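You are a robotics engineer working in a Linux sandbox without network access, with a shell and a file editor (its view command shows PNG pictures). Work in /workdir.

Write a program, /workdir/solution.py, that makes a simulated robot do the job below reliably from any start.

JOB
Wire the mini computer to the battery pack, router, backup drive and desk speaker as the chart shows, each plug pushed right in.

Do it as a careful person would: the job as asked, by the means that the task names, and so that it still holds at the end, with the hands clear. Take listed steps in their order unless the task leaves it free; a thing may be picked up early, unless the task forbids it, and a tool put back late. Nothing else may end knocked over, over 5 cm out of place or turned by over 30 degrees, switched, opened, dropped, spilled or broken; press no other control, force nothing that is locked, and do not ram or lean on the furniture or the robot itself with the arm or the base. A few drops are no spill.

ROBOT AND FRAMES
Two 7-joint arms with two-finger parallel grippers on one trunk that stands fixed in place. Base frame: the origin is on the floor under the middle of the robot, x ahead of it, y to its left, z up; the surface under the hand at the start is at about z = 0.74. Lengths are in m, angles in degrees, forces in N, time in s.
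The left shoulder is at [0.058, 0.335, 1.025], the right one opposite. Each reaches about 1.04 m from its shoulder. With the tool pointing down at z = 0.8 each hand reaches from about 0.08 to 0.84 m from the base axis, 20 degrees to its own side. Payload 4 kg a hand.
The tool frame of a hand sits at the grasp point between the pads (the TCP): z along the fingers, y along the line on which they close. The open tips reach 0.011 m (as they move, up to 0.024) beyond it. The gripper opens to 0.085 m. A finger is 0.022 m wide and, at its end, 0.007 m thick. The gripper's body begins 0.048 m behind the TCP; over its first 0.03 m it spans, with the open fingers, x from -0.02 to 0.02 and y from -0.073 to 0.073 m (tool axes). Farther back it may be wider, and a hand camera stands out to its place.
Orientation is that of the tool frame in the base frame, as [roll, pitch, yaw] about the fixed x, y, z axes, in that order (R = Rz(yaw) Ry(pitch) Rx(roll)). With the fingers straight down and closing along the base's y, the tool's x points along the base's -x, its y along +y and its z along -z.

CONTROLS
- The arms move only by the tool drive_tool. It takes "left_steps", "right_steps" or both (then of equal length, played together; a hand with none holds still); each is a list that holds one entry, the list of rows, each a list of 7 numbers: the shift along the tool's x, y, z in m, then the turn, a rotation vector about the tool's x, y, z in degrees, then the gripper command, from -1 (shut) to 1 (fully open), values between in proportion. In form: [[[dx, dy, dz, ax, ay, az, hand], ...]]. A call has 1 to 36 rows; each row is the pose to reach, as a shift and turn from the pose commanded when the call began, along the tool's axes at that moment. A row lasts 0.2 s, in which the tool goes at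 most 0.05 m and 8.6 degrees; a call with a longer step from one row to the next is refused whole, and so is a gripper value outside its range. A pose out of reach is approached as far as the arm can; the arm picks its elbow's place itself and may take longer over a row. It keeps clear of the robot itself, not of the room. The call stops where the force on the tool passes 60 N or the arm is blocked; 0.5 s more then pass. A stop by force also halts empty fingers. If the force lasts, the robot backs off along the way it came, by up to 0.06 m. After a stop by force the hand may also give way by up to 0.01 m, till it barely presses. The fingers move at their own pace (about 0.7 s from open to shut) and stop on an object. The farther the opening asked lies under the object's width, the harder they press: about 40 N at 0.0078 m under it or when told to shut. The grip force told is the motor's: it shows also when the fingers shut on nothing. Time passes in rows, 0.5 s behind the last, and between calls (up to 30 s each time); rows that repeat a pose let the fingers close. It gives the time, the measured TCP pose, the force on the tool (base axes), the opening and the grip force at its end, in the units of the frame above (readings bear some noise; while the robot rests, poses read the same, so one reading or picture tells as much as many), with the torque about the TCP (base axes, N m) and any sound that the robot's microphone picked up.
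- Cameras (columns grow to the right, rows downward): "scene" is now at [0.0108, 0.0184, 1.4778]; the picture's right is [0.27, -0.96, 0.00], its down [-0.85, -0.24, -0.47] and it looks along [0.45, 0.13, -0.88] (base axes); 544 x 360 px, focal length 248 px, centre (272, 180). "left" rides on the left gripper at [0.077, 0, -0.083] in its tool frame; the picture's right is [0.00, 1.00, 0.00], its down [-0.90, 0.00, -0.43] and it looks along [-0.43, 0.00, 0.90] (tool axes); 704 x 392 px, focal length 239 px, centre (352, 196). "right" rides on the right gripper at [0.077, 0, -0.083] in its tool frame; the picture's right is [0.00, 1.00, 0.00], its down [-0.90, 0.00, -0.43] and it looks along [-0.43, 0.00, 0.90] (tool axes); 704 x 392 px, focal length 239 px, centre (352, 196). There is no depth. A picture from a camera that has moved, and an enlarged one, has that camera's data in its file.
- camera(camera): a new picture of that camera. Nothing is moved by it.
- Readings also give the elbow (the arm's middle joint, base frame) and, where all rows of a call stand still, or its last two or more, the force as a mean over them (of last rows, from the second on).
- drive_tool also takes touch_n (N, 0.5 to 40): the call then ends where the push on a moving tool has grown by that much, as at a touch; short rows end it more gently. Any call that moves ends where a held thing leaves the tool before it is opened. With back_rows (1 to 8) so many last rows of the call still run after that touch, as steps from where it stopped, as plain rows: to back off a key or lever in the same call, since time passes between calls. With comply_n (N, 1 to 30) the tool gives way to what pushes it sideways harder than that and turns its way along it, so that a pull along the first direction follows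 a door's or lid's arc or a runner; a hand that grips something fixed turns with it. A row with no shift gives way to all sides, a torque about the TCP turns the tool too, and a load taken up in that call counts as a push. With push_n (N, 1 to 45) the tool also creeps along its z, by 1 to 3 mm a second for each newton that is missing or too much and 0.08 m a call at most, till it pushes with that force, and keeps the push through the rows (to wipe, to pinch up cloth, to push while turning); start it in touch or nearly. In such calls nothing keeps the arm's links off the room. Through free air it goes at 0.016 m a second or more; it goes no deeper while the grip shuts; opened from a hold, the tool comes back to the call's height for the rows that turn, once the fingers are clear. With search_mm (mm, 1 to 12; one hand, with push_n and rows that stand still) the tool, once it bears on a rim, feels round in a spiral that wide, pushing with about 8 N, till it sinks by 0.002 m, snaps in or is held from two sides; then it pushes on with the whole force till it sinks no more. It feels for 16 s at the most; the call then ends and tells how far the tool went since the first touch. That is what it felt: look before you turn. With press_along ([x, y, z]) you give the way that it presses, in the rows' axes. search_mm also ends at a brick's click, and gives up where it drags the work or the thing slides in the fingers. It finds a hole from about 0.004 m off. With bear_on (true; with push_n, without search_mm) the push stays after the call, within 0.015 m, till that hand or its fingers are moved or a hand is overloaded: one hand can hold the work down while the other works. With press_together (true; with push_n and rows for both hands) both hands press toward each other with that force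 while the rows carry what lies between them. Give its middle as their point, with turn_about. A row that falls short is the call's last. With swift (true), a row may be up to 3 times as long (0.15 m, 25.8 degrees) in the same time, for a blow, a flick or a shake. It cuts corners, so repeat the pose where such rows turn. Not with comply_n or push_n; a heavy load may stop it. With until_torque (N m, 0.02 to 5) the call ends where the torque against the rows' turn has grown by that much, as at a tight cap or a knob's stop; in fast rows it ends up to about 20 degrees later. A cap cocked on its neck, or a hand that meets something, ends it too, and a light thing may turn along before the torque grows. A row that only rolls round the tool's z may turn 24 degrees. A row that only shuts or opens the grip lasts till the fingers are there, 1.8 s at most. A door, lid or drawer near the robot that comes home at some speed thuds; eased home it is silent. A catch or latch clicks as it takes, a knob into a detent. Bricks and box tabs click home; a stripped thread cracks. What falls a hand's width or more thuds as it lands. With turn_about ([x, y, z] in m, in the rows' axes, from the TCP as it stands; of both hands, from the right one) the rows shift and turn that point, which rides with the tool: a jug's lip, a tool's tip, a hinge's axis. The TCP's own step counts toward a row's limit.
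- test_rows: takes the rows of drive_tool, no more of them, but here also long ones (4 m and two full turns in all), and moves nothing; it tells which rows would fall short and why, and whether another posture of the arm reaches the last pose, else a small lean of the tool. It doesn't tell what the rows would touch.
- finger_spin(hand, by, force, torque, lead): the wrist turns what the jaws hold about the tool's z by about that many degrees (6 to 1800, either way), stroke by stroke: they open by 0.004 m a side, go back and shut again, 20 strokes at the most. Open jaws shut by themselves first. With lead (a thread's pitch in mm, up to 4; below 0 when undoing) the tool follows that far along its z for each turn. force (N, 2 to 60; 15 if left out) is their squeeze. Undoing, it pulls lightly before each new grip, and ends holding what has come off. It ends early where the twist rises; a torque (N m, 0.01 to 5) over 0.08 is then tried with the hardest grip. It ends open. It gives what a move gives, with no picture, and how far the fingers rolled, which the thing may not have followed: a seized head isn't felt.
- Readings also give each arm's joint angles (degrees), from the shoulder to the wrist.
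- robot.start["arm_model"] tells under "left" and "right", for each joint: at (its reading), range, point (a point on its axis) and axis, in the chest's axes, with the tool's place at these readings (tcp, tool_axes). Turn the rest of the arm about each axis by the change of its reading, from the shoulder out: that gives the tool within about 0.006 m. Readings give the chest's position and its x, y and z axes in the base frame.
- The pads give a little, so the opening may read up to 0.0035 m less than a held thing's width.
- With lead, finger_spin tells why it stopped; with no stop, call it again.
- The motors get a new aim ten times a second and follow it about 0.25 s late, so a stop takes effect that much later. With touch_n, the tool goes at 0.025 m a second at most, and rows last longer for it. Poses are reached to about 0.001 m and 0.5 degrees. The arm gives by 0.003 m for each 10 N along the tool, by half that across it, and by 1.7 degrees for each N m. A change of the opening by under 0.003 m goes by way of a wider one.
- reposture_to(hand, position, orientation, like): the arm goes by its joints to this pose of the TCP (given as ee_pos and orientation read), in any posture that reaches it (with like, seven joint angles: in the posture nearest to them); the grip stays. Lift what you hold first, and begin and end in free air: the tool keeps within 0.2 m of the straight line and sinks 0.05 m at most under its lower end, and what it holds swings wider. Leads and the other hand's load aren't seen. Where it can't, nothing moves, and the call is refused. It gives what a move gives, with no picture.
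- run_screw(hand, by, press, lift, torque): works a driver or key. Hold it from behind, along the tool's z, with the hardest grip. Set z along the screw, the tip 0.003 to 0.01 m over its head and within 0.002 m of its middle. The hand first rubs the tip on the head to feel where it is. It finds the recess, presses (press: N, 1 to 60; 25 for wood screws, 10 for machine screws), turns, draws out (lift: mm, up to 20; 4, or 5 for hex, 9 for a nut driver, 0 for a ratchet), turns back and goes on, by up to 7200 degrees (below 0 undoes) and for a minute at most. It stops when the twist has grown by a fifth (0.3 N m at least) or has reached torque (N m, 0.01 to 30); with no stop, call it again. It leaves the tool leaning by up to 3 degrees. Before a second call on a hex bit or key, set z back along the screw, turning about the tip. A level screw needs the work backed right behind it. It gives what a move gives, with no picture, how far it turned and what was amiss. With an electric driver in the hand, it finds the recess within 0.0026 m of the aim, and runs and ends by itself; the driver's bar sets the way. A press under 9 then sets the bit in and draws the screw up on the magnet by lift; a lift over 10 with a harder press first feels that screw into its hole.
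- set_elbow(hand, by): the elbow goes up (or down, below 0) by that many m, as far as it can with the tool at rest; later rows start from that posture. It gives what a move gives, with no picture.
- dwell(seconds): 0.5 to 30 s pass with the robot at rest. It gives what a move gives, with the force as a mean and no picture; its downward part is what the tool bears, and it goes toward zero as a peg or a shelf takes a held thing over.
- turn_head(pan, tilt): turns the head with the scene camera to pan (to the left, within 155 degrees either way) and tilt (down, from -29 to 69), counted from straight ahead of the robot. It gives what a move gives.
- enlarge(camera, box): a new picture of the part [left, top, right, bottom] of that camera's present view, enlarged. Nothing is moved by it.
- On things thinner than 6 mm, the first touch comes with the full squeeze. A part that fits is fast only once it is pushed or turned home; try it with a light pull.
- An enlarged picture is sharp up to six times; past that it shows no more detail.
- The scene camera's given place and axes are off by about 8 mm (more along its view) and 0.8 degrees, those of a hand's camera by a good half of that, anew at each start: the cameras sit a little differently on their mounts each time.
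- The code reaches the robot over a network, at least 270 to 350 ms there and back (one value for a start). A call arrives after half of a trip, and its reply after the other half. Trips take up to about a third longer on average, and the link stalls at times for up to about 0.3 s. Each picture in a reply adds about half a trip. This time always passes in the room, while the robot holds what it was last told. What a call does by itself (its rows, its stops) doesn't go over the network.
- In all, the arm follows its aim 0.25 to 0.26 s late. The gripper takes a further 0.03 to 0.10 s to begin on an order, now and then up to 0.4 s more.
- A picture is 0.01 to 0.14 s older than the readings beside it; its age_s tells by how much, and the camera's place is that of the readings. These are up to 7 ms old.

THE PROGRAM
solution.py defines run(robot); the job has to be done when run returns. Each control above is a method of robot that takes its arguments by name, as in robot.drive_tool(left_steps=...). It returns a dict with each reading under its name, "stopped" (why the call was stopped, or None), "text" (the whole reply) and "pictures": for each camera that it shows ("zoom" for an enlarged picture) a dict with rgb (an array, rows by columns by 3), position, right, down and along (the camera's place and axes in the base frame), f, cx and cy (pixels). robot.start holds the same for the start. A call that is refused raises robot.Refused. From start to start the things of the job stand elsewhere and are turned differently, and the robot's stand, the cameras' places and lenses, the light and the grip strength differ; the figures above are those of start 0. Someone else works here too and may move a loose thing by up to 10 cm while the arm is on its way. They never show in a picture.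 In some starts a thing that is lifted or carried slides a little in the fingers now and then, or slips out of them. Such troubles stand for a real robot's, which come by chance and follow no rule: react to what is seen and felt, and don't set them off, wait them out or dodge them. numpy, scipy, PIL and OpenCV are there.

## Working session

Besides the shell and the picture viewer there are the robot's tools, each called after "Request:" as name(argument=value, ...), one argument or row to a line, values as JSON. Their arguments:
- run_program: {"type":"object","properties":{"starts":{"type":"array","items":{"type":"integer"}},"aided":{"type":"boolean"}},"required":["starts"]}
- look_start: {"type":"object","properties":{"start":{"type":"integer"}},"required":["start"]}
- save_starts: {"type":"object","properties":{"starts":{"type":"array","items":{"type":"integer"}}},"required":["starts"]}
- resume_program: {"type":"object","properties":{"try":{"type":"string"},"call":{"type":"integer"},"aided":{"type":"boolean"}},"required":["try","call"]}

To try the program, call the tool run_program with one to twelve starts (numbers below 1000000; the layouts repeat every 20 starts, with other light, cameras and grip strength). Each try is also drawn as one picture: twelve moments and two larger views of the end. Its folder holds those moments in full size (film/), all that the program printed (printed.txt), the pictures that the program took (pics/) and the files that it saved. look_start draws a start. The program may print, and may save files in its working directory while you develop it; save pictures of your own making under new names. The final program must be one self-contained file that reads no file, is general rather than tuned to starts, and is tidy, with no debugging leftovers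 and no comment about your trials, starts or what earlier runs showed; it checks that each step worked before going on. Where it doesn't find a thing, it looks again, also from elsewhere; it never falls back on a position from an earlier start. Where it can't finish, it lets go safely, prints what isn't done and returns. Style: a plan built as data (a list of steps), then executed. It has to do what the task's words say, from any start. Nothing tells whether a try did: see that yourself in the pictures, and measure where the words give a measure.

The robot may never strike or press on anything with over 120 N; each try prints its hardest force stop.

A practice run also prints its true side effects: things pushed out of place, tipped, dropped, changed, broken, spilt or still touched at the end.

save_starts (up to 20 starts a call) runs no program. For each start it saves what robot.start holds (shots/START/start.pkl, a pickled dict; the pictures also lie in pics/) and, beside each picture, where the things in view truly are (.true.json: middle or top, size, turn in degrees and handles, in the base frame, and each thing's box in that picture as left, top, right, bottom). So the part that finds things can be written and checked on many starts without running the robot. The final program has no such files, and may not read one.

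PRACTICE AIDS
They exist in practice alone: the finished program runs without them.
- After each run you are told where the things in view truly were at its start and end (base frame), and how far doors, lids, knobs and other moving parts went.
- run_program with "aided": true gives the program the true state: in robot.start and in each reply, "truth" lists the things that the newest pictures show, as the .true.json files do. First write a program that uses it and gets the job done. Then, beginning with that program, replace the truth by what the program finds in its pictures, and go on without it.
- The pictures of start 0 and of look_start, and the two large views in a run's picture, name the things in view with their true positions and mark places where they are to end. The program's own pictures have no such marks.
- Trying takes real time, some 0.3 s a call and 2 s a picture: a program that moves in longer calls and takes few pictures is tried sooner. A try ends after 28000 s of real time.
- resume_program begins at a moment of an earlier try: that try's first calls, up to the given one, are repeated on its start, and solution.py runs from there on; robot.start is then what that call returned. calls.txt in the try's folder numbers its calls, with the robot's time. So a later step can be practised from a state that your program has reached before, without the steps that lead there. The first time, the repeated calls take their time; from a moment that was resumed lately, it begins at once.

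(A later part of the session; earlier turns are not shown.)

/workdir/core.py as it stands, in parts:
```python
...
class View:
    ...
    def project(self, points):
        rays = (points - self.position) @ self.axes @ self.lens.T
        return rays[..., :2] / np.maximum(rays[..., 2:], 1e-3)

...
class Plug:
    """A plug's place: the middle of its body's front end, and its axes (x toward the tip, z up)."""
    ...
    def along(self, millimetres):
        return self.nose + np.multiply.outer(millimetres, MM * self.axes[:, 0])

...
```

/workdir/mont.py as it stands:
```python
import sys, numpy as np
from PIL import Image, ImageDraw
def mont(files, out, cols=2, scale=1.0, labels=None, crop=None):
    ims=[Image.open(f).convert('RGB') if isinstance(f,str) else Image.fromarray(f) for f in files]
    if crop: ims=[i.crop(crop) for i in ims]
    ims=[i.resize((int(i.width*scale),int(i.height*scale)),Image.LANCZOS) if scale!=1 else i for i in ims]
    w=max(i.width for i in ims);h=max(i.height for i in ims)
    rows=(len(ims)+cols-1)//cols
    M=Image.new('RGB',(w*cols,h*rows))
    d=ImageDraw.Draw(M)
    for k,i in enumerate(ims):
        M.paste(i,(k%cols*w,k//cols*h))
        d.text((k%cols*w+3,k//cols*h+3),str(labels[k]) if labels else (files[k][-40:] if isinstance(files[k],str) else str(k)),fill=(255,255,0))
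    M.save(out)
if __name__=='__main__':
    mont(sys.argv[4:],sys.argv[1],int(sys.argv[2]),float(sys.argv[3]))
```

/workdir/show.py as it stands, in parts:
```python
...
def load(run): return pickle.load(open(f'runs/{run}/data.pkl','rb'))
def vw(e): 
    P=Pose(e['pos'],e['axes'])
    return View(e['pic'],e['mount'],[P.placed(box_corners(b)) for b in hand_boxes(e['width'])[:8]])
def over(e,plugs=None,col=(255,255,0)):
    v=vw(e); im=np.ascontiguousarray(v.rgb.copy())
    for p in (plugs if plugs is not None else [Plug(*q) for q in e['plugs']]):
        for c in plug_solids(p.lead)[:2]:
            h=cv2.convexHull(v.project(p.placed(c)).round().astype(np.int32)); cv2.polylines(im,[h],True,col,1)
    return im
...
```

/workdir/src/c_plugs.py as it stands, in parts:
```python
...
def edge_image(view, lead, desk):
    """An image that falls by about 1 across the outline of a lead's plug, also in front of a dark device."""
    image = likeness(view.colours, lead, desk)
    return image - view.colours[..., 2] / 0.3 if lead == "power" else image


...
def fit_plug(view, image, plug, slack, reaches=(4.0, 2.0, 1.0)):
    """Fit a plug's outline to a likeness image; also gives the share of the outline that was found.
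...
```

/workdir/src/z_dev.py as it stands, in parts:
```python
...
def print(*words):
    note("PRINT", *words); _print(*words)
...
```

```bash
cd /workdir && cat src/e_job.py src/z_dev.py; cat show.py brief.py
```

```text
# ---------------------------------------------------------------- the job

LEAN = 16.0             # the fingers lean toward the tip, so that the hand stays off the device
HOLD_BACK = 16.0        # mm from the front of a plug's body to the middle of the fingers
CARRY_HEIGHT = 0.068    # a carried plug passes over the leads that are already in
STAND_OFF = 0.020       # from the tip to the socket, for the last look


def note(*words):
    pass


def grasp_pose(plug, lean=LEAN):
    """Where the hand takes a lying plug, with the lower corners of its finger tips on the desk."""
    axes = tool_axes(plug.yaw, lean)
    tips = plug.along(-HOLD_BACK)
    tips[2] = DESK_Z + FINGER_WIDTH / 2 * abs(np.sin(np.radians(lean)))
    return Pose(tips - finger_reach(plug.shape.width * MM) * axes[:, 2], axes)


def pose_for(held, plug):
    """The hand's pose that puts a plug held in it at the place of another."""
    axes = plug.axes @ held.axes.T
    return Pose(plug.nose - axes @ held.nose, axes)


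class Job:
    def __init__(self, robot):
        self.robot = robot
        readings = dict(robot.start)
        self.arms = {side: Arm(robot, side, readings) for side in ("left", "right")}
        self.devices = {}
        self.desk_colour = {}
        self.seated = set()

    # ---- getting about

    def clearance(self, poses, opening):
        points = np.vstack([pose.placed(hand_points(round(opening, 3))) for pose in poses])
        points = points[points[:, 2] < DESK_Z + 0.2]
        return min([device.distance(points).min(initial=1.0) for device in self.devices.values()], default=1.0)

    def route(self, start, goal, opening, lowest=DESK_Z + 0.085):
        """A way that goes up, over and down, as low as keeps clear of the devices."""
        wanted = min(0.012, self.clearance([start, goal], opening) - MM)
        for z in np.arange(lowest, DESK_Z + 0.25, 0.04):
            for back in (0.0, 0.05):
                way = [start, *(pose.raised_to(z).shifted([-back, 0, 0]) for pose in (start, goal)), goal]
                if self.clearance(list(between(way, 0.015, 8)) or [goal], opening) >= wanted:
                    return way[1:]
        raise Trouble("there is no clear way for the hand")

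    def rest_pose(self, arm):
        middle = self.devices[COMPUTER].y if self.devices else 0.0
        return Pose(np.array([0.45, middle / 2 + arm.sign * 0.5, 1.06]), tool_axes(arm.sign * 45, 0))

    def park(self, arm):
        rest = self.rest_pose(arm)
        if np.linalg.norm(arm.pose.position - rest.position) > 0.03:
            arm.follow(self.route(arm.pose, rest, arm.opening, DESK_Z + 0.2), rest=0)

    def go(self, arm, goal, opening=None):
        """Take an empty hand somewhere, with the other one out of its way."""
        self.park(self.other(arm))
        way = self.route(arm.pose, goal, max(arm.opening, opening or 0))
        arm.opening = opening or arm.opening
        arm.follow(way)

    def other(self, arm):
        return self.arms["right" if arm.side == "left" else "left"]

    def nearer_arm(self, point):
        return self.arms["left" if point[1] > 0.5 * self.devices[COMPUTER].y - 0.01 else "right"]

    # ---- finding the devices

    def survey(self):
        views = []
        for arm in self.arms.values():
            arm.reposture(Pose(np.array([0.38, arm.sign * 0.19 - 0.03, 1.0]), tool_axes(0, 35)))
            views.append(arm.look())
            arm.reposture(self.rest_pose(arm))
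        score, computer = max((search_device(view, Device(COMPUTER, 0.6, 0.0, 0.0), 0.3, 0.15, (-6, -3, 0, 3, 6))
                               for view in views), key=lambda found: found[0])
        note("survey", COMPUTER, score, computer)
        self.devices[COMPUTER] = computer
        for name in FRONTS:
            if name != COMPUTER:
                score, device = max((search_device(view, Device(name, computer.x, computer.y, 0.0), 0.55, 0.05, range(-20, 21, 5))
                                     for view in views), key=lambda found: found[0])
                note("survey", name, score, device)
                self.devices[name] = device

    def calibrate(self, side):
        arm, sightings = self.arms[side], []
        computer = self.devices[COMPUTER]
        for turned, lean, back, up in ((0, 0, 0.06, 0.17), (-30 * arm.sign, 10, 0.10, 0.11),
                                       (0, 28, 0.075, 0.085), (20 * arm.sign, 10, 0.10, 0.11)):
            yaw = computer.yaw + turned
            self.go(arm, Pose(computer.point(0.0) - back * ahead(yaw) + up * UP, tool_axes(yaw, lean)), FULL_OPENING)
            view = arm.look(computer.point(0.0), 1.5)
            _, seen = search_device(view, computer, 0.03, 0.025, [0], 1.5)
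            score, seen = refine_device(view, seen, 1.0)
            for label in FRONTS[COMPUTER].sockets:
                pixel = find_socket(view, seen, label)
                if pixel is not None:
                    sightings.append((view.picture, label, pixel))
        arm.mount, self.devices[COMPUTER], miss = solve_mount(sightings, computer)
        note("calibrated", side, len(sightings), miss, arm.mount * 1e3, self.devices[COMPUTER])

    def locate(self, arm, name):
        """Look closely at a device's front and note its place."""
        device = self.devices[name]
        self.go(arm, Pose(device.point(0.0) - 0.07 * ahead(device.yaw) + 0.095 * UP, tool_axes(device.yaw, 22)), FULL_OPENING)
        view = arm.look(device.point(0.0, 0.045), 2.0 if name == COMPUTER else 2.8)
        _, device = search_device(view, device, 0.03, 0.021, (-6, -3, 0, 3, 6), 1.5, 95)
        for step in (1.0, 0.5):
            score, device = refine_device(view, device, step, 95)
        note("located", name, score, device)
        self.devices[name] = device
        return view

    def aim_at_socket(self, view, name, label, within=0.004):
        """Set a device's place by where a picture shows its socket."""
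        device = self.devices[name]
        pixel = find_socket(view, device, label, within)
        if pixel is None:
            return False
        shift = view.on_level(pixel, DESK_Z + SOCKET_HEIGHT) - device.socket(label)
        note("socket shift", shift * 1e3)
        self.devices[name] = replace(device, x=device.x + shift[0], y=device.y + shift[1])
        return True

    # ---- finding the plugs

    def lead_image(self, arm, view, lead):
        """Where a picture shows the colour of a lead, leaving out fingers, devices and plugs that are in."""
        solids = list(view.fingers)
        for name, device in self.devices.items():
            front = FRONTS[name]
            corners = device.point(np.array([-0.5, 0.5, -0.5, 0.5]) * front.width * MM, np.array([0, 0, 1, 1]) * front.height * MM)
            solids.append(np.vstack([corners, corners + DEVICE_DEPTH * ahead(device.yaw)]))
        for name, label in self.seated:
            plug = seated_plug(self.devices[name], label)
            solids.append(plug.placed(plug_solids(plug.lead)[0]))
        return likeness(view.colours, lead, self.desk_colour[arm.side]) * ~view.covered(solids, 2 * MM)

    def find_loose(self, arm, lead, y):
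        computer = self.devices[COMPUTER]
        self.go(arm, Pose(np.array([computer.x - 0.09, y, 0.99]), tool_axes(0, 0)))
        view = arm.look()
        low, high = np.array([computer.x - 0.3, y - 0.32]), np.array([computer.x + 0.03, y + 0.32])
        patch = DeskMap(view, (computer.x - 0.2, computer.y - 0.35), (computer.x - 0.03, computer.y + 0.35), 3 * MM)
        colours = patch.flatten(view.colours).reshape(-1, 3)
        self.desk_colour[arm.side] = np.median(colours[colours[:, 2] > 1], 0)
        found = spot_plugs(view, self.lead_image(arm, view, lead), lead, low, high)
        note("loose", lead, [(round(s, 2), (p.middle[:2] * 1e3).round(), round(p.yaw)) for s, p in found])
        return [plug for score, plug in found if score > 0.6]

    # ---- handling a plug

    def pick(self, arm, plug):
        opening = plug.shape.width * MM + 0.012
        self.go(arm, grasp_pose(plug).shifted(0.05 * UP), opening)
        view = arm.look(plug.middle, 3.0)
        found = spot_plugs(view, self.lead_image(arm, view, plug.lead), plug.lead, plug.middle - 0.05, plug.middle + 0.05)
        if not found or found[0][0] < 0.6:
            raise Trouble("the plug is no longer where it was seen")
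        plug = found[0][1]
        note("close", found[0][0], plug=plug)
        grasp = grasp_pose(plug)
        arm.follow([grasp.shifted(0.03 * UP), grasp.shifted(0.016 * UP)], step=0.015)
        arm.settle(grasp.shifted(0.016 * UP), UP, 0.7 * MM)
        arm.nudge(-0.02 * UP, rows=10, rest=0, touch_n=3)
        note("touch", (arm.pose.position - grasp.position) * 1e3, arm.force)
        arm.grip(0.0)
        note("gripped", arm.width, arm.force)
        if abs(arm.width - plug.shape.width * MM) > 1.5 * MM:
            raise Trouble("the grip is not on the plug alone")
        pose = arm.pose
        middle = plug.middle - pose.axes[:, 1] * ((plug.middle - pose.position) @ pose.axes[:, 1])
        yaw = np.degrees(np.arctan2(-pose.axes[0, 1], pose.axes[1, 1]))
        return lying_plug(plug.lead, middle, -np.degrees(np.arctan2(pose.axes[0, 1], pose.axes[1, 1]))).seen_from(pose.position, pose.axes)

    def insert(self, arm, held, name, label):
        def see(tag):
            plug = held.carried(arm.pose.position, arm.pose.axes)
            view = arm.look(plug.along(-5), 4.5)
            note(tag, arm.width, plug=plug)
            return view

        def goal(gap):
            seat = seated_plug(self.devices[name], label)
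            return pose_for(held, seat).shifted(-(gap + held.shape.tip * MM) * seat.axes[:, 0])

        see("grasped")
        lifted = arm.pose.shifted((CARRY_HEIGHT - 0.006) * UP)
        over = goal(0.05).shifted((CARRY_HEIGHT - SOCKET_HEIGHT) * UP)
        arm.follow([lifted, *self.route(lifted, over, 0.02, lifted.position[2])], step=0.02, degrees=6)
        see("carried")
        arm.follow([goal(STAND_OFF + 0.008), goal(STAND_OFF)], step=0.012)
        view = see("before")
        if arm.width < 0.005:
            raise Trouble("the plug slipped out")
        if not self.aim_at_socket(view, name, label):
            note("socket not seen")
        way = ahead(self.devices[name].yaw)
        arm.follow([goal(0.007)], step=0.007)
        arm.follow([goal(0.0025)], step=0.005)
        arm.settle(goal(0.0025), way)
        arm.heard, frame, zero = "", turn("z", self.devices[name].yaw), arm.force
        for _ in range(14):
            offset = (arm.pose.position - goal(0).position) @ frame
            force = (arm.force - zero) @ frame
            note("  push", offset * 1e3, force, arm.heard)
            if "snap" in arm.heard or force[0] < -28 or offset[0] > 0.04:
                break
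            side = np.clip(force * 0.15 * MM, -MM, MM) * [0, 1, 1] if np.linalg.norm(force) > 2 else np.zeros(3)
            arm.nudge(frame @ (side + [0.0035, 0, 0]), rows=2)
        see("in")
        snapped = "snap" in arm.heard
        arm.nudge(arm.force * 0.4 * MM)
        arm.grip(held.shape.width * MM + 0.012)
        arm.follow([arm.pose.shifted(-0.05 * arm.pose.axes[:, 2])], step=0.015, rest=0)
        return snapped

    def wire(self, lead):
        for attempt in range(4):
            ends = [end for end in CHART[lead] if end not in self.seated]
            if not ends:
                return
            sockets = sorted(ends, key=lambda end: self.devices[end[0]].socket(end[1])[1])
            y = np.mean([self.devices[name].socket(label)[1] for name, label in CHART[lead]])
            arm = self.nearer_arm([0, y])
            try:
                plugs = sorted(self.find_loose(arm, lead, y)[:len(ends)], key=lambda plug: plug.middle[1])
                if not plugs:
                    raise Trouble("no plug seen")
                plug, (name, label) = min(zip(plugs, sockets), key=lambda pair: np.linalg.norm(pair[0].tip - self.devices[pair[1][0]].socket(pair[1][1])))
                self.aim_at_socket(self.locate(arm, name), name, label)
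                held = self.pick(arm, plug)
                if self.insert(arm, held, name, label):
                    self.seated.add((name, label))
                self.locate(arm, name)
                note("RESULT", name, label, (name, label) in self.seated, plug=seated_plug(self.devices[name], label))
            except Trouble as trouble:
                print("TROUBLE", trouble)
                arm.grip(0.03)
                arm.follow([arm.pose.shifted(0.06 * UP)])

    def finish(self):
        for arm in self.arms.values():
            self.park(arm)
        print("seated", len(self.seated))


PLAN = [("survey",), ("calibrate", "right"), ("calibrate", "left"), *(("wire", lead) for lead in CHART), ("finish",)]


def run(robot):
    job = Job(robot)
    for step, *arguments in PLAN:
        getattr(job, step)(*arguments)

# ---- development logging (not part of the final program)
import pickle, traceback
np.set_printoptions(precision=1, suppress=True, linewidth=220)
LOG = {"pics": [], "truth": [], "clock": 0, "lines": [], "calls": []}
class Spy:
    def __init__(self, robot):
        self._r = robot; self.start = robot.start; self.Refused = robot.Refused; self.n = 0
    def __getattr__(self, name):
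        def call(**kw):
            r = getattr(self._r, name)(**kw); self.n += 1; LOG["n"] = self.n
            LOG["clock"] = r.get("clock", LOG["clock"])
            if r.get("truth"): LOG["truth"] = r["truth"]
            extra = [l for l in r["text"].split("\n") if l.startswith("heard") and "snap" not in l or ("stopped" in l and "as much as was asked" not in l)]
            if extra: note("!!", *extra)
            LOG["text"] = r["text"]
            LOG["calls"].append(dict(n=self.n, name=name, kw=kw, reply={k: v for k, v in r.items() if k not in ("pictures", "truth")}))
            return r
        return call
_view_of = Arm.view_of
def view_of(self, picture):
    v = _view_of(self, picture)
    LOG["pics"].append(dict(side=self.side, pic=picture, mount=self.mount.copy(), pos=self.pose.position, axes=self.pose.axes, width=self.width,
                            truth=LOG["truth"], notes=[], devices={k: (d.x, d.y, d.yaw) for k, d in JOB[0].devices.items()}, seated=set(JOB[0].seated),
                            desk=JOB[0].desk_colour.get(self.side), plugs=[], call=LOG["n"], caller=traceback.extract_stack()[-3].name))
    return v
Arm.view_of = view_of
def fmt(w):
    if isinstance(w, Device): return "(%.1f %.1f %.1f)" % (w.x * 1e3, w.y * 1e3, w.yaw)
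    if isinstance(w, (float, np.floating)): return "%.3g" % w
    return str(w).replace("np.float64", "").replace("np.float32", "").replace("array", "")
def note(*words, plug=None):
    text = " ".join(fmt(w) for w in words)
    if plug is not None:
        T = [t for t in LOG["truth"] if t["name"] == plug.lead + " plug"]
        s = plug.shape; c = plug.along((s.tip - s.body - s.sleeve) / 2)
        text += " at %s yaw %.1f pitch %.1f" % (plug.middle * 1e3, plug.yaw, plug.pitch)
        if T:
            t = min(T, key=lambda t: np.linalg.norm(t["centre"] - c))
            text += " TRUE-est %s yaw %.1f tilt %d" % ((t["centre"] - c) @ plug.axes * 1e3, wrap(t["yaw"] + 90 - plug.yaw), t["tilt"])
        if LOG["pics"]: LOG["pics"][-1]["plugs"].append((plug.lead, plug.nose, plug.axes))
    if LOG["pics"]: LOG["pics"][-1]["notes"].append(text)
    LOG["lines"].append("[%d %.0fs p%d] %s" % (LOG.get("n", 0), LOG["clock"], len(LOG["pics"]) - 1, text))
JOB = []
_init = Job.__init__
def init(self, robot):
    JOB.append(self); _init(self, robot)
Job.__init__ = init
_run = run
_print = print
def print(*words):
    note("PRINT", *words); _print(*words)
def run(robot):
    try:
        _run(Spy(robot))
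    finally:
        open("log.txt", "w").write("\n".join(LOG["lines"]) + "\n")
        pickle.dump(LOG["pics"], open("data.pkl", "wb"))
        pickle.dump(LOG["calls"], open("calls.pkl", "wb"))
import sys,pickle,numpy as np,cv2
from core import *
from mont import mont
def load(run): return pickle.load(open(f'runs/{run}/data.pkl','rb'))
def vw(e): 
    P=Pose(e['pos'],e['axes'])
    return View(e['pic'],e['mount'],[P.placed(box_corners(b)) for b in hand_boxes(e['width'])[:8]])
def over(e,plugs=None,col=(255,255,0)):
    v=vw(e); im=np.ascontiguousarray(v.rgb.copy())
    for p in (plugs if plugs is not None else [Plug(*q) for q in e['plugs']]):
        for c in plug_solids(p.lead)[:2]:
            h=cv2.convexHull(v.project(p.placed(c)).round().astype(np.int32)); cv2.polylines(im,[h],True,col,1)
    return im
if __name__=='__main__':
    ims=[];lab=[]
    for a in sys.argv[3:]:
        run,ks=a.split(':'); D=load(run)
        for k in ks.split(','): ims.append(over(D[int(k)])); lab.append(f"{run} p{k} {D[int(k)]['caller']}")
    mont(ims,'v/s.png',int(sys.argv[1]),float(sys.argv[2]),lab)
import sys,re,glob
for d in sys.argv[1:]:
  for f in sorted(glob.glob(f'runs/{d}*/log.txt'), key=lambda s:(s[:9],int(re.search(r'start(\d+)',s).group(1)))):
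    print('==',f); cur=[]; push=[]
    for l in open(f):
        l=l.strip(); m=re.match(r'\[(\d+) (\d+)s p(\S+)\] (.*)',l)
        if not m: continue
        t=m.group(4).strip()
        if t.startswith('push'):
            a=[float(x) for x in re.findall(r'-?\d+\.?\d*',t)[:6]]; push.append(a)
        elif t.startswith('close'): cur.append('c%s p%s close %s'%(m.group(1),m.group(3),t.split()[1])+' yaw '+t.split('yaw')[1].split()[0])
        elif t.startswith('gripped'): cur.append('w '+t.split()[1])
        elif t.startswith('before'): cur.append('err'+t.split('TRUE-est')[-1] if 'TRUE' in t else '')
        elif t.startswith('RESULT'):
            print('  ',' '.join(cur), 'n=%d F=%.0f x=%.1f'%(len(push),max(-p[3] for p in push),push[-1][0]) if push else '', t.split(' at ')[0][7:]); cur=[]; push=[]
        elif t.startswith(('PRINT','!!','socket not')): print('  ',' '.join(cur),l[:220]); cur=[]
        elif t.startswith('calib'): print('  ',t)
```

```bash
cd /workdir && ls runs | tail -30; python3 brief.py 010_start0 010_start5 011_start19 011_start17 011_start13 010_start10 011_start10 2>/dev/null | cut -c1-200 | head -100; cat t7.py | head -60
```

```text
003_start3
003_start4
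003_start5
004_start1
005_start5
006_start2
007_start1
007_start3
008_start1
008_start3
009_start1
009_start3
010_start0
010_start10
010_start16
010_start19
010_start2
010_start4
010_start6
010_start9
011_start11
011_start12
011_start13
011_start14
011_start15
011_start17
011_start18
011_start5
011_start7
011_start8
== runs/010_start0/log.txt
   calibrated right 19 0.0798 [  1.3   2.4   2.1   4.9 -10.9  -3.9] (575.1 -24.6 1.4)
   calibrated left 19 0.0877 [ 5.8 -0.2  1.6 -0.5 -1.4  4. ] (575.3 -24.5 1.8)
   c29 p12 close 0.904 yaw -36.7 w 0.0121 err [-0.9  0.3  0.5] yaw 0.5 tilt 90 n=6 F=12 x=9.8 battery pack OUT True
   c57 p20 close 0.968 yaw -15.9 w 0.0122 err [-0.8 -0.1 -0.3] yaw 0.0 tilt 90 n=6 F=10 x=9.4 mini computer POWER True
   c89 p28 close 0.976 yaw 6.2 w 0.0152 err [-0.7 -0.2 -0.1] yaw 0.5 tilt 90 n=7 F=10 x=12.9 mini computer NET True
   c119 p36 close 0.76 yaw 4.4 w 0.015 err [-0.9  0.4  0.3] yaw -0.0 tilt 90 n=8 F=11 x=17.1 router LAN True
   c149 p44 close 0.948 yaw -6.1 w 0.0168 err [-0.2  0.3  0.9] yaw 0.3 tilt 89 n=6 F=12 x=9.8 mini computer USB True
   c179 p52 close 0.994 yaw 16.2 w 0.0175 err [-0.6 -0.3  0.8] yaw 0.2 tilt 90 n=6 F=11 x=10.3 backup drive USB True
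   c210 p60 close 0.973 yaw -11.3 w 0.0106 err [1.1 0.  0.1] yaw 0.6 tilt 91 n=7 F=11 x=13.7 desk speaker AUX True
   c242 p68 close 0.998 yaw 29.9 w 0 [245 399s p68] PRINT TROUBLE the grip is not on the plug alone
   c253 p71 close 0.811 yaw 35.2 w 0 [257 419s p71] PRINT TROUBLE the grip is not on the plug alone
   c265 p74 close 0.799 yaw 36.5 w 0 [268 438s p74] PRINT TROUBLE the grip is not on the plug alone
    [271 445s p74] PRINT seated 7
== runs/011_start17/log.txt
   calibrated right 19 0.0658 [ 1.2  1.4  2.7 -2.5  2.2  3.8] (566.5 -68.2 -4.1)
   calibrated left 17 0.0727 [ 1.3  3.7 -8.8  7.9 -9.8 -6.5] (565.6 -67.7 -4.0)
   c30 p12 close 0.956 yaw 25.4 w 0.0122 err [-0.5 -0.2 -0.4] yaw -0.7 tilt 90 n=6 F=10 x=9.8 battery pack OUT True
   c60 p20 close 0.96 yaw 27.8 w 0.012 err [ 0.6 -0.1 -0. ] yaw -0.1 tilt 89 n=6 F=11 x=10.6 mini computer POWER True
   c90 p28 close 0.994 yaw -1.5 w 0.0149 err [-0.4 -0.1 -0.4] yaw 0.3 tilt 90 n=10 F=11 x=23.1 router LAN True
   c125 p36 close 0.792 yaw 1.0 w 0.0153 err [0.2 0.3 0.1] yaw 0.2 tilt 90 n=14 F=22 x=27.0 mini computer NET True
   c165 p44 close 0.991 yaw 27.5 w 0.0171 err [ 0.2 -0.1 -0.3] yaw 0.3 tilt 90 n=6 F=10 x=9.8 mini computer USB True
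   c192 p52 close 0.966 yaw 28.6 w 0.0174 err [-0.7 -0.3  0.7] yaw 0.4 tilt 90 n=6 F=11 x=9.6 backup drive USB True
   c221 p60 close 0.997 yaw 15.4 w 0.011 err [ 0.   0.6 -0.4] yaw 0.0 tilt 90 n=7 F=10 x=13.2 desk speaker AUX True
   c250 p68 close 0.991 yaw 43.0 w 0.011 err [ 0.3 -0.2  0.6] yaw 0.3 tilt 90 n=7 F=12 x=13.7 mini computer AUDIO True
    [277 469s p73] PRINT seated 8
== runs/011_start13/log.txt
   calibrated right 20 0.0589 [-0.9 -2.2 -1.5  2.1 -2.4 -1.8] (636.4 -28.3 0.3)
   calibrated left 18 0.0499 [ 1.4  2.5 -9.   3.5 -4.8  5.7] (637.1 -28.2 0.2)
   c29 p12 close 0.982 yaw -14.6 w 0.0119 err [-1.2  0.1 -0.2] yaw -0.2 tilt 90 n=6 F=11 x=10.5 battery pack OUT True
   c59 p20 close 0.948 yaw -24.2 w 0.0121 err [-0.6  0.   1. ] yaw 0.0 tilt 90 n=6 F=10 x=9.4 mini computer POWER True
   c89 p28 close 0.785 yaw 5.1 w 0.0148 err [-2.6 -0.2  0.2] yaw 0.1 tilt 90 n=7 F=10 x=14.7 mini computer NET True
   c118 p36 close 0.807 yaw 4.8 w 0.015 err [-1.9  0.2 -0.2] yaw 0.3 tilt 90 n=8 F=13 x=15.7 router LAN True
   c151 p44 close 0.95 yaw -7.1 w 0.0173 err [ 0.2  0.1 -0. ] yaw -0.0 tilt 90 n=8 F=30 x=3.2 backup drive USB False
   c183 p52 close 0.915 yaw -7.6 w 0.0173 [190 341s p53] !! stopped in row 8 (right hand): the held thing left the tool; the commanded pose is now the measured one
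    [190 341s p53] PRINT TROUBLE the right arm was stopped: stopped in row 8 (right hand): the held thing left the tool; the commanded pose is now the measured one
   c198 p56 close 0.956 yaw 0.1 w 0.0174 err [-0.4  0.4 -0.4] yaw 0.5 tilt 90 n=6 F=11 x=9.9 backup drive USB True
   c228 p64 close 0.966 yaw -5.5 w 0.017 err [0.7 0.4 0.7] yaw 0.7 tilt 90 n=6 F=11 x=9.3 mini computer USB True
   c260 p72 close 0.988 yaw 29.0 w 0.0107 err [ 0.  -0.2  0.2] yaw 0.6 tilt 90 n=7 F=10 x=15.0 desk speaker AUX True
   c289 p80 close 0.969 yaw 26.1 w 0.0107 err [ 0.2  0.4 -0.1] yaw -0.1 tilt 90 n=7 F=8 x=13.9 mini computer AUDIO True
    [316 542s p85] PRINT seated 8
== runs/010_start10/log.txt
   calibrated right 20 0.108 [ 3.6  0.6  0.8 -2.3 -1.2 -0.5] (671.4 -70.1 2.7)
   calibrated left 20 0.101 [ 0.2  4.2 -0.3 -2.5 -0.2  2.1] (671.2 -70.2 2.8)
   c30 p12 close 0.968 yaw 11.2 w 0.012 err [-0.2  0.  -0.3] yaw 0.7 tilt 91 n=6 F=10 x=9.4 battery pack OUT True
   c58 p20 close 0.939 yaw 9.4 w 0.012 err [ 0.1 -0.3  0. ] yaw -0.1 tilt 90 n=7 F=12 x=11.2 mini computer POWER True
   c89 p28 close 0.996 yaw 15.1 w 0.0153 err [0.3 0.2 0.2] yaw 0.3 tilt 90 n=7 F=9 x=13.2 mini computer NET True
   c117 p36 close 0.866 yaw 13.1 w 0.0153 err [6.3 0.4 2.3] yaw -0.6 tilt 94 [125 220s p39] socket not seen
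    n=8 F=9 x=16.1 router LAN True
   c150 p44 close 0.996 yaw -13.9 w 0.0172 err [ 1.3 -0.4 -0.2] yaw 0.2 tilt 90 n=6 F=11 x=9.9 mini computer USB True
   c182 p52 close 0.996 yaw -16.2 w 0.0169 err [ 0.1 -0.4  0.3] yaw -0.8 tilt 90 n=6 F=10 x=10.9 backup drive USB True
   c213 p60 close 0.948 yaw 36.1 w 0.0108 err [1.1 0.1 0.4] yaw -0.4 tilt 90 n=7 F=8 x=13.6 desk speaker AUX True
   c247 p68 close 0.934 yaw 36.2 w 0.0112 err [ 3.4 -0.6 -0.2] yaw 1.4 tilt 81 n=14 F=30 x=28.3 mini computer AUDIO False
   c285 p76 close 0.971 yaw 41.4 w 0.0109 err [ 1.3  0.4 -0.4] yaw -0.3 tilt 90 n=7 F=11 x=14.6 mini computer AUDIO True
    [311 506s p81] PRINT seated 8
from show import *
import glob,re,collections
from multiprocessing import Pool
np.set_printoptions(precision=1,suppress=True,linewidth=200)
runs=sorted(glob.glob('runs/009*')+glob.glob('runs/01[01]*'),key=lambda s:int(re.search(r'start(\d+)',s).group(1)))
def err(e,p):
    T=[t for t in e['truth'] if t['name']==p.lead+' plug']; s=p.shape; c=p.along((s.tip-s.body-s.sleeve)/2)
    if not T: return np.full(5,np.nan)
    t=min(T,key=lambda t:np.linalg.norm(t['centre']-c))
    return np.array([*((t['centre']-c)@turn('z',p.yaw)*1e3),wrap(t['yaw']+90-p.yaw),t['tilt']-90-p.pitch])
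def job(r):
    D=load(r[5:]); out=[]
    for k,e in enumerate(D):
        for tag,slack in (('before',(4,1,0,0,4,1)),('RESULT',(6,1.5,0,0,0,4))):
            if any(n.startswith(tag) for n in e['notes']):
                p=Plug(*e['plugs'][0]); v=vw(e)
                q,sh=fit_plug(v,edge_image(v,p.lead,e['desk']),p,slack,(6,3,1.5,1))
                d=q.seen_from(p.nose,p.axes)
                out.append((tag,p.lead,r[5:],k,sh,err(e,p),err(e,q),np.array([*(d.middle*1e3+[p.shape.body/2,0,0]),d.yaw,d.pitch]),(d.middle[0]*1e3+p.shape.body/2)))
    return out
if __name__=='__main__':
    R=sum(Pool(2).map(job,runs),[]); pickle.dump(R,open('t7.pkl','wb'))
    for tag in ('before','RESULT'):
        for lead in CHART:
            S=[x for x in R if x[0]==tag and x[1]==lead]; G=[x for x in S if np.nanmax(np.abs(x[5][:3]))<2.1]
            sh=np.array([x[4] for x in G]); ch=np.array([x[7] for x in G])
            print(tag,lead,len(G),'share min/med %.2f %.2f'%(sh.min(),np.median(sh)),'change mean',ch.mean(0),'sd',ch.std(0),'max',np.abs(ch).max(0))
            for x in S:
                if np.nanmax(np.abs(x[5][:3]))>=3.1 or abs(x[5][4])>3.5 or abs(x[7][0])>2.5 or abs(x[7][4])>4 or x[4]<0.5: print('    ',x[2],x[3],'%.2f'%x[4],'true-held',x[5],'fit-held',x[7])
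```

```bash
cd /workdir && python3 show.py 2 1.0 010_start0:26,33,35,65,67,68 && ls runs/010_start0 && cat kin.py | head -50
```

```text
calls.pkl
calls.txt
data.pkl
film
film.png
log.txt
pics
printed.txt
solution.py
import pickle, numpy as np
from scipy.spatial.transform import Rotation as Ro
from scipy.optimize import least_squares
from core import *
M=pickle.load(open('shots/1/start.pkl','rb'))['arm_model']; CH=np.array([0,0,1.0248])
def fk(side,q):
    m=M[side]; R=np.eye(3); t=np.zeros(3); pts=[]
    for a,p,d in zip(np.array(m['axis']),np.array(m['point']),np.array(q)-m['at']):
        pts.append(R@p+t+CH)
        Rj=Ro.from_rotvec(a/np.linalg.norm(a)*d,degrees=True).as_matrix()
        t=R@(p-Rj@p)+t; R=R@Rj
    return R@m['tcp']+t+CH, R@np.array(m['tool_axes']).T, pts
def ik(side,pose,q0,w=None):
    rng=np.array(M[side]['range'])
    q0=np.array(q0,float)
    def f(q):
        p,R,_=fk(side,q)
        return np.concatenate([(p-pose.position)*1000, Ro.from_matrix(R@pose.axes.T).as_rotvec(degrees=True)*5, (q-q0)*(0.002 if w is None else w)])
    r=least_squares(f,np.clip(q0,rng[:,0]+1,rng[:,1]-1),bounds=(rng[:,0],rng[:,1]))
    return r.x, np.linalg.norm(r.fun[:6])
if __name__=='__main__':
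    np.set_printoptions(precision=2,suppress=True,linewidth=200)
    for k in range(20):
        s=pickle.load(open(f'shots/{k}/start.pkl','rb'))
        print(k,s['left_ee_pos'],np.round(s['left_joint angles']),s['right_ee_pos'],np.round(s['right_joint angles']), s['chest position'], np.round(fk('left',s['left_joint angles'])[0]-s['left_ee_pos'],3))
    like=[-45,35,-80,90,35,85,130]
    for name,pose in dict(ready=Pose(np.array([.42,.22,1.0]),tool_axes(0,0)),survey=Pose(np.array([.38,.17,1.0]),tool_axes(0,35)),park=Pose(np.array([.36,.47,1.05]),tool_axes(50,0)),
                      g1=Pose(np.array([.45,.33,.76]),tool_axes(-37,16)),g2=Pose(np.array([.45,.33,.76]),tool_axes(37,16)),g3=Pose(np.array([.55,.4,.8]),tool_axes(-19,16)),g4=Pose(np.array([.5,-.1,.8]),tool_axes(0,16))).items():
        q,e=ik('left',pose,like); print(name,q.round(),round(e,2),fk('left',q)[2][3])
```

View /workdir/v/s.png

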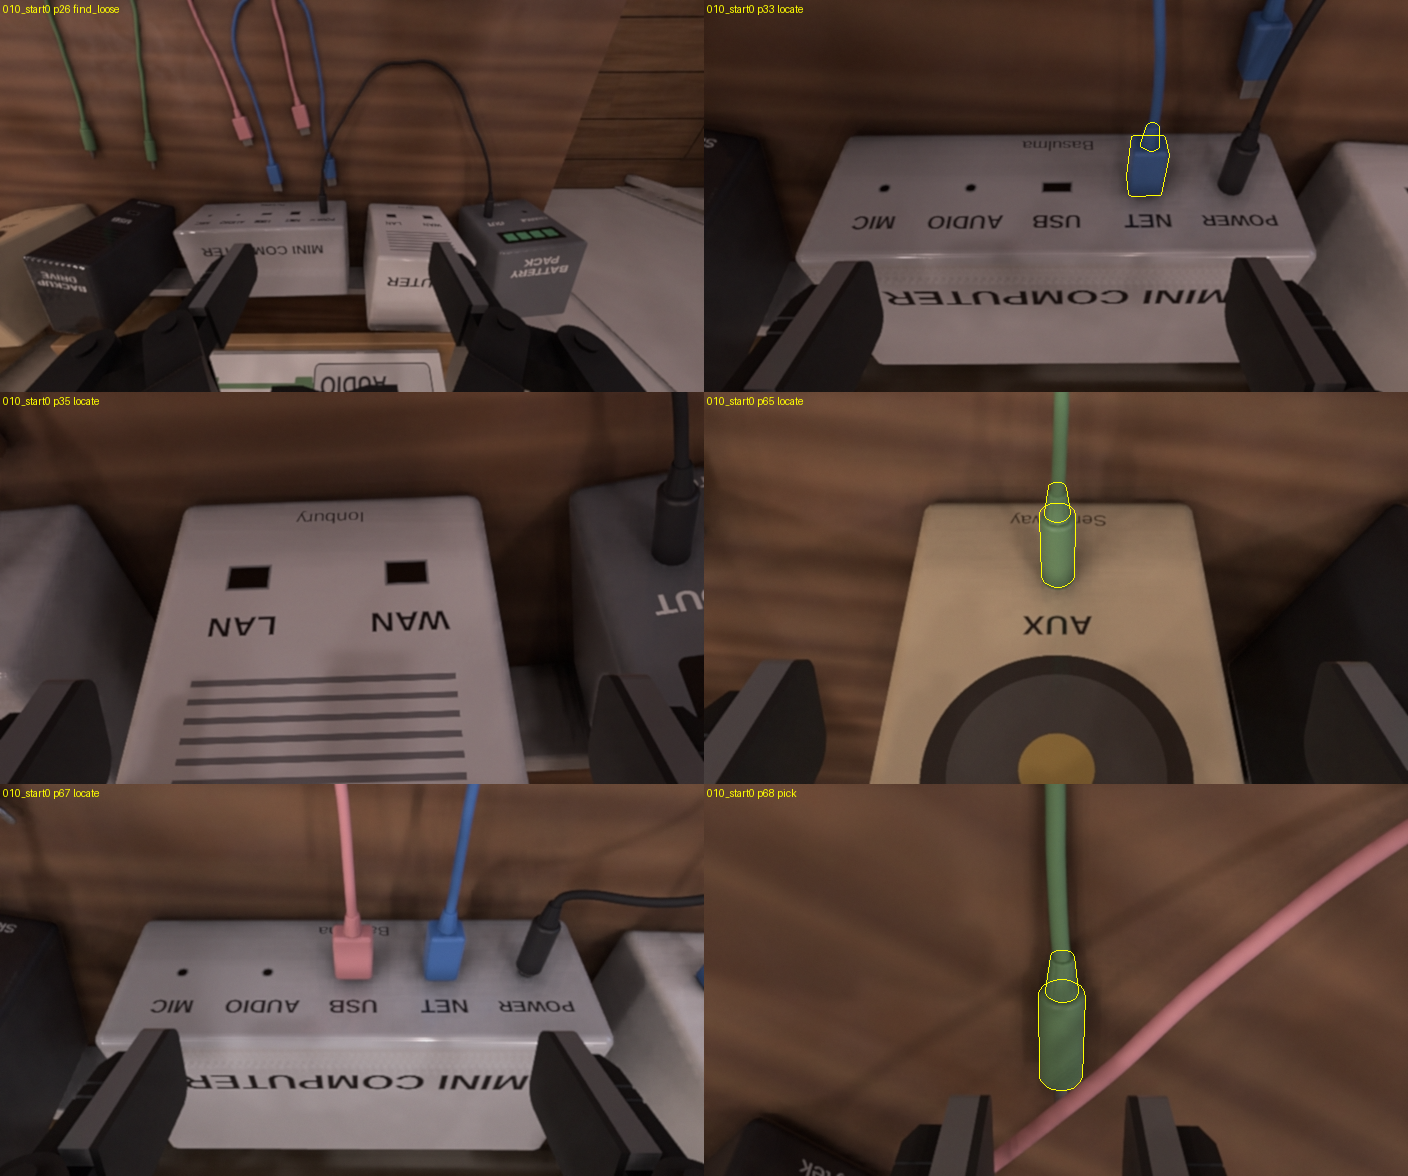

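```bash
cd /workdir && cat > t8.py <<'E'
import glob,re,numpy as np
np.set_printoptions(precision=2,suppress=True,linewidth=200)
S=[];res=[]
for f in sorted(glob.glob('runs/009*/log.txt')+glob.glob('runs/01[01]*/log.txt')):
    cur=[]
    for l in open(f):
        t=l.split('] ',1)[-1].strip()
        if t.startswith('push'): cur.append([float(x) for x in re.findall(r'-?\d+\.?\d*',t)[:6]])
        elif t.startswith('RESULT'):
            S.append((f,t.split(' at ')[0],np.array(cur))); cur=[]
            if 'TRUE-est' in t and 'True' in t: res.append([float(x) for x in re.findall(r'-?\d+\.?\d*',t.split('TRUE-est')[1])[:5]])
for name in ['OUT','POWER','LAN','NET','computer USB','drive USB','AUX','AUDIO']:
    A=np.array([s[2][:4] for s in S if name in s[1] and len(s[2])>=4])
    print(name,len(A)); 
    for k in range(4): print('   ',A[:,k].mean(0),A[:,k].std(0))
res=np.array(res); print(res.mean(0),res.std(0),np.abs(res-res.mean(0)).max(0))
E
python3 t8.py; grep -A8 -B3 "push" runs/011_start5/log.txt | grep -B9 "False" | head -40
```

```text
OUT 20
    [-2.41 -0.06  0.01  0.    0.    0.  ] [0.35 0.27 0.48 0.   0.   0.  ]
    [ 0.89 -0.28  0.11 -0.12 -0.23 -0.17] [0.43 0.44 0.58 0.41 0.69 0.46]
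    [ 3.33 -0.26  0.12 -2.65 -0.61  0.83] [0.43 0.47 0.45 0.71 1.18 0.92]
    [ 5.17 -0.4   0.28 -6.01 -0.2   1.7 ] [0.39 0.55 0.4  0.81 1.25 0.75]
POWER 20
    [-2.44  0.01 -0.11  0.    0.    0.  ] [0.44 0.33 0.41 0.   0.   0.  ]
    [ 0.93 -0.07 -0.11 -0.03  0.11 -0.06] [0.49 0.54 0.57 0.65 0.79 0.81]
    [ 3.29 -0.36  0.1  -2.97  0.43  0.86] [0.57 0.52 0.39 0.83 1.19 1.07]
    [ 5.05 -0.33  0.2  -5.91  0.91  1.92] [0.49 0.52 0.43 0.74 1.2  0.95]
LAN 19
    [-2.52  0.02 -0.04  0.    0.    0.  ] [0.46 0.26 0.49 0.   0.   0.  ]
    [ 0.72 -0.11 -0.13 -0.42 -0.08  0.17] [0.6  0.59 0.69 0.62 0.61 0.62]
    [ 3.64 -0.16  0.01 -2.16 -0.25  0.55] [0.45 0.62 0.47 1.02 0.93 0.74]
    [ 6.25 -0.29 -0.01 -3.74 -0.16  0.88] [0.95 0.58 0.52 1.48 0.9  0.88]
NET 20
    [-2.68 -0.07 -0.08  0.    0.    0.  ] [0.37 0.31 0.33 0.   0.   0.  ]
    [ 0.8  -0.13 -0.01 -0.13 -0.16  0.18] [0.4  0.6  0.44 0.48 0.49 0.59]
    [ 3.47 -0.45 -0.01 -2.29 -0.34  0.42] [0.83 0.57 0.23 1.53 1.19 1.1 ]
    [ 5.83 -0.62 -0.01 -4.29 -0.24  0.92] [1.47 0.64 0.25 2.49 1.24 1.44]
computer USB 20
    [-2.46 -0.16 -0.18  0.    0.    0.  ] [0.45 0.44 0.5  0.   0.   0.  ]
    [ 0.72 -0.05 -0.11 -0.72  0.15  0.59] [0.53 0.46 0.32 0.64 0.64 1.05]
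    [ 2.57  0.04 -0.07 -3.82 -0.37  1.58] [0.51 0.44 0.23 0.84 0.74 1.35]
    [ 4.15 -0.04  0.02 -7.43 -1.08  2.77] [0.44 0.51 0.25 1.01 0.89 1.04]
drive USB 21
    [-2.54 -0.02  0.06  0.    0.    0.  ] [0.34 0.4  0.48 0.   0.   0.  ]
    [ 0.79  0.07  0.06 -0.35  0.18  0.24] [0.51 0.52 0.44 0.72 0.56 0.91]
    [ 2.65  0.05  0.03 -4.17 -0.07  1.16] [0.6  0.59 0.19 1.34 0.87 1.09]
    [ 4.17 -0.05  0.12 -7.58 -0.31  2.42] [0.91 0.58 0.25 1.41 0.82 1.19]
AUX 19
    [-2.64  0.04  0.07  0.    0.    0.  ] [0.52 0.45 0.29 0.   0.   0.  ]
    [ 0.93 -0.08 -0.03 -0.14  0.01 -0.19] [0.48 0.44 0.36 0.47 0.61 0.54]
    [ 3.69 -0.42 -0.03 -2.27 -0.38  0.24] [0.31 0.49 0.32 0.77 1.05 1.  ]
    [ 6.74 -0.39 -0.05 -3.43 -0.16  0.31] [0.74 0.5  0.29 0.84 1.12 1.04]
AUDIO 19
    [-2.63  0.19  0.01  0.    0.    0.  ] [0.47 0.25 0.46 0.   0.   0.  ]
    [ 0.7   0.19 -0.09 -0.51 -0.12 -0.18] [0.65 0.51 0.43 0.76 0.69 0.6 ]
    [ 3.44 -0.19 -0.19 -2.78 -0.96  0.22] [1.02 0.47 0.36 1.68 1.14 1.14]
    [ 6.31 -0.26 -0.22 -3.92 -1.14  0.57] [1.72 0.46 0.37 2.25 1.12 1.12]
[-0.05 -0.33 -0.03 -0.2  89.95] [1.1  0.66 0.35 1.03 0.89] [2.95 1.83 1.03 5.8  3.05]
[110 204s p31]   push [ 1.1 -2.5 -0.2] [-14.1   1.4   3.6] 
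[111 206s p31]   push [ 3.3 -2.4 -1. ] [-16.5   3.4   3.5] 
[112 208s p31]   push [ 8.1 -1.5 -2. ] [-15.1   1.9   3.2] 
[113 209s p31]   push [ 8.3 -1.5 -2.1] [-18.1   2.5   3.3] 
[114 211s p31]   push [ 9.9 -3.4 -1.6] [-18.8   0.2   0.9] 
[115 213s p31]   push [10.1 -3.6 -1.3] [-23.5   1.1   2.5] 
[116 214s p31]   push [10.4 -3.6 -1.3] [-30.9   2.9   4.6] 
[117 214s p32] in 0.0149 at [661.4  25.  778.3] yaw 0.2 pitch -2.5 TRUE-est [-0.4  0.  -0.3] yaw -0.2 tilt 88
[122 221s p33] located mini computer 0.597 (688.2 -12.5 0.4)
[122 221s p33] RESULT mini computer NET False at [674.5  27.4 780. ] yaw 0.4 pitch 0.0 TRUE-est [-10.5  -2.3  -2. ] yaw 6.6 tilt 95
```

```bash
cd /workdir && cat > t9.py <<'E'
from show import *
import glob,re
runs=sorted(glob.glob('runs/009*')+glob.glob('runs/01[01]*'),key=lambda s:int(re.search(r'start(\d+)',s).group(1)))
ims=[];lab=[]
for r in runs[1:9:2]:
    D=load(r[5:])
    for k,e in enumerate(D):
        if any(n.startswith('RESULT') and 'USB' in n for n in e['notes']):
            p=Plug(*e['plugs'][0]); v=vw(e); im=edge_image(v,p.lead,e['desk'])
            q,sh=fit_plug(v,im,p,(6,1.5,0,0,0,4),(6,3,1.5,1))
            c=v.project(p.along(-18)).astype(int); sl=np.s_[max(c[1]-70,0):c[1]+70,max(c[0]-55,0):c[0]+55]
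            a=over(e,[q])[sl]; b=np.dstack([(im[sl]*255).astype(np.uint8)]*3)
            ims.append(cv2.resize(np.hstack([a,b]),(440,280),interpolation=cv2.INTER_NEAREST)); lab.append('%s p%d %.2f'%(r[9:],k,sh))
mont(ims,'v/s.png',4,0.8,lab)
E
python3 t9.py
```

```text
(no output)
```

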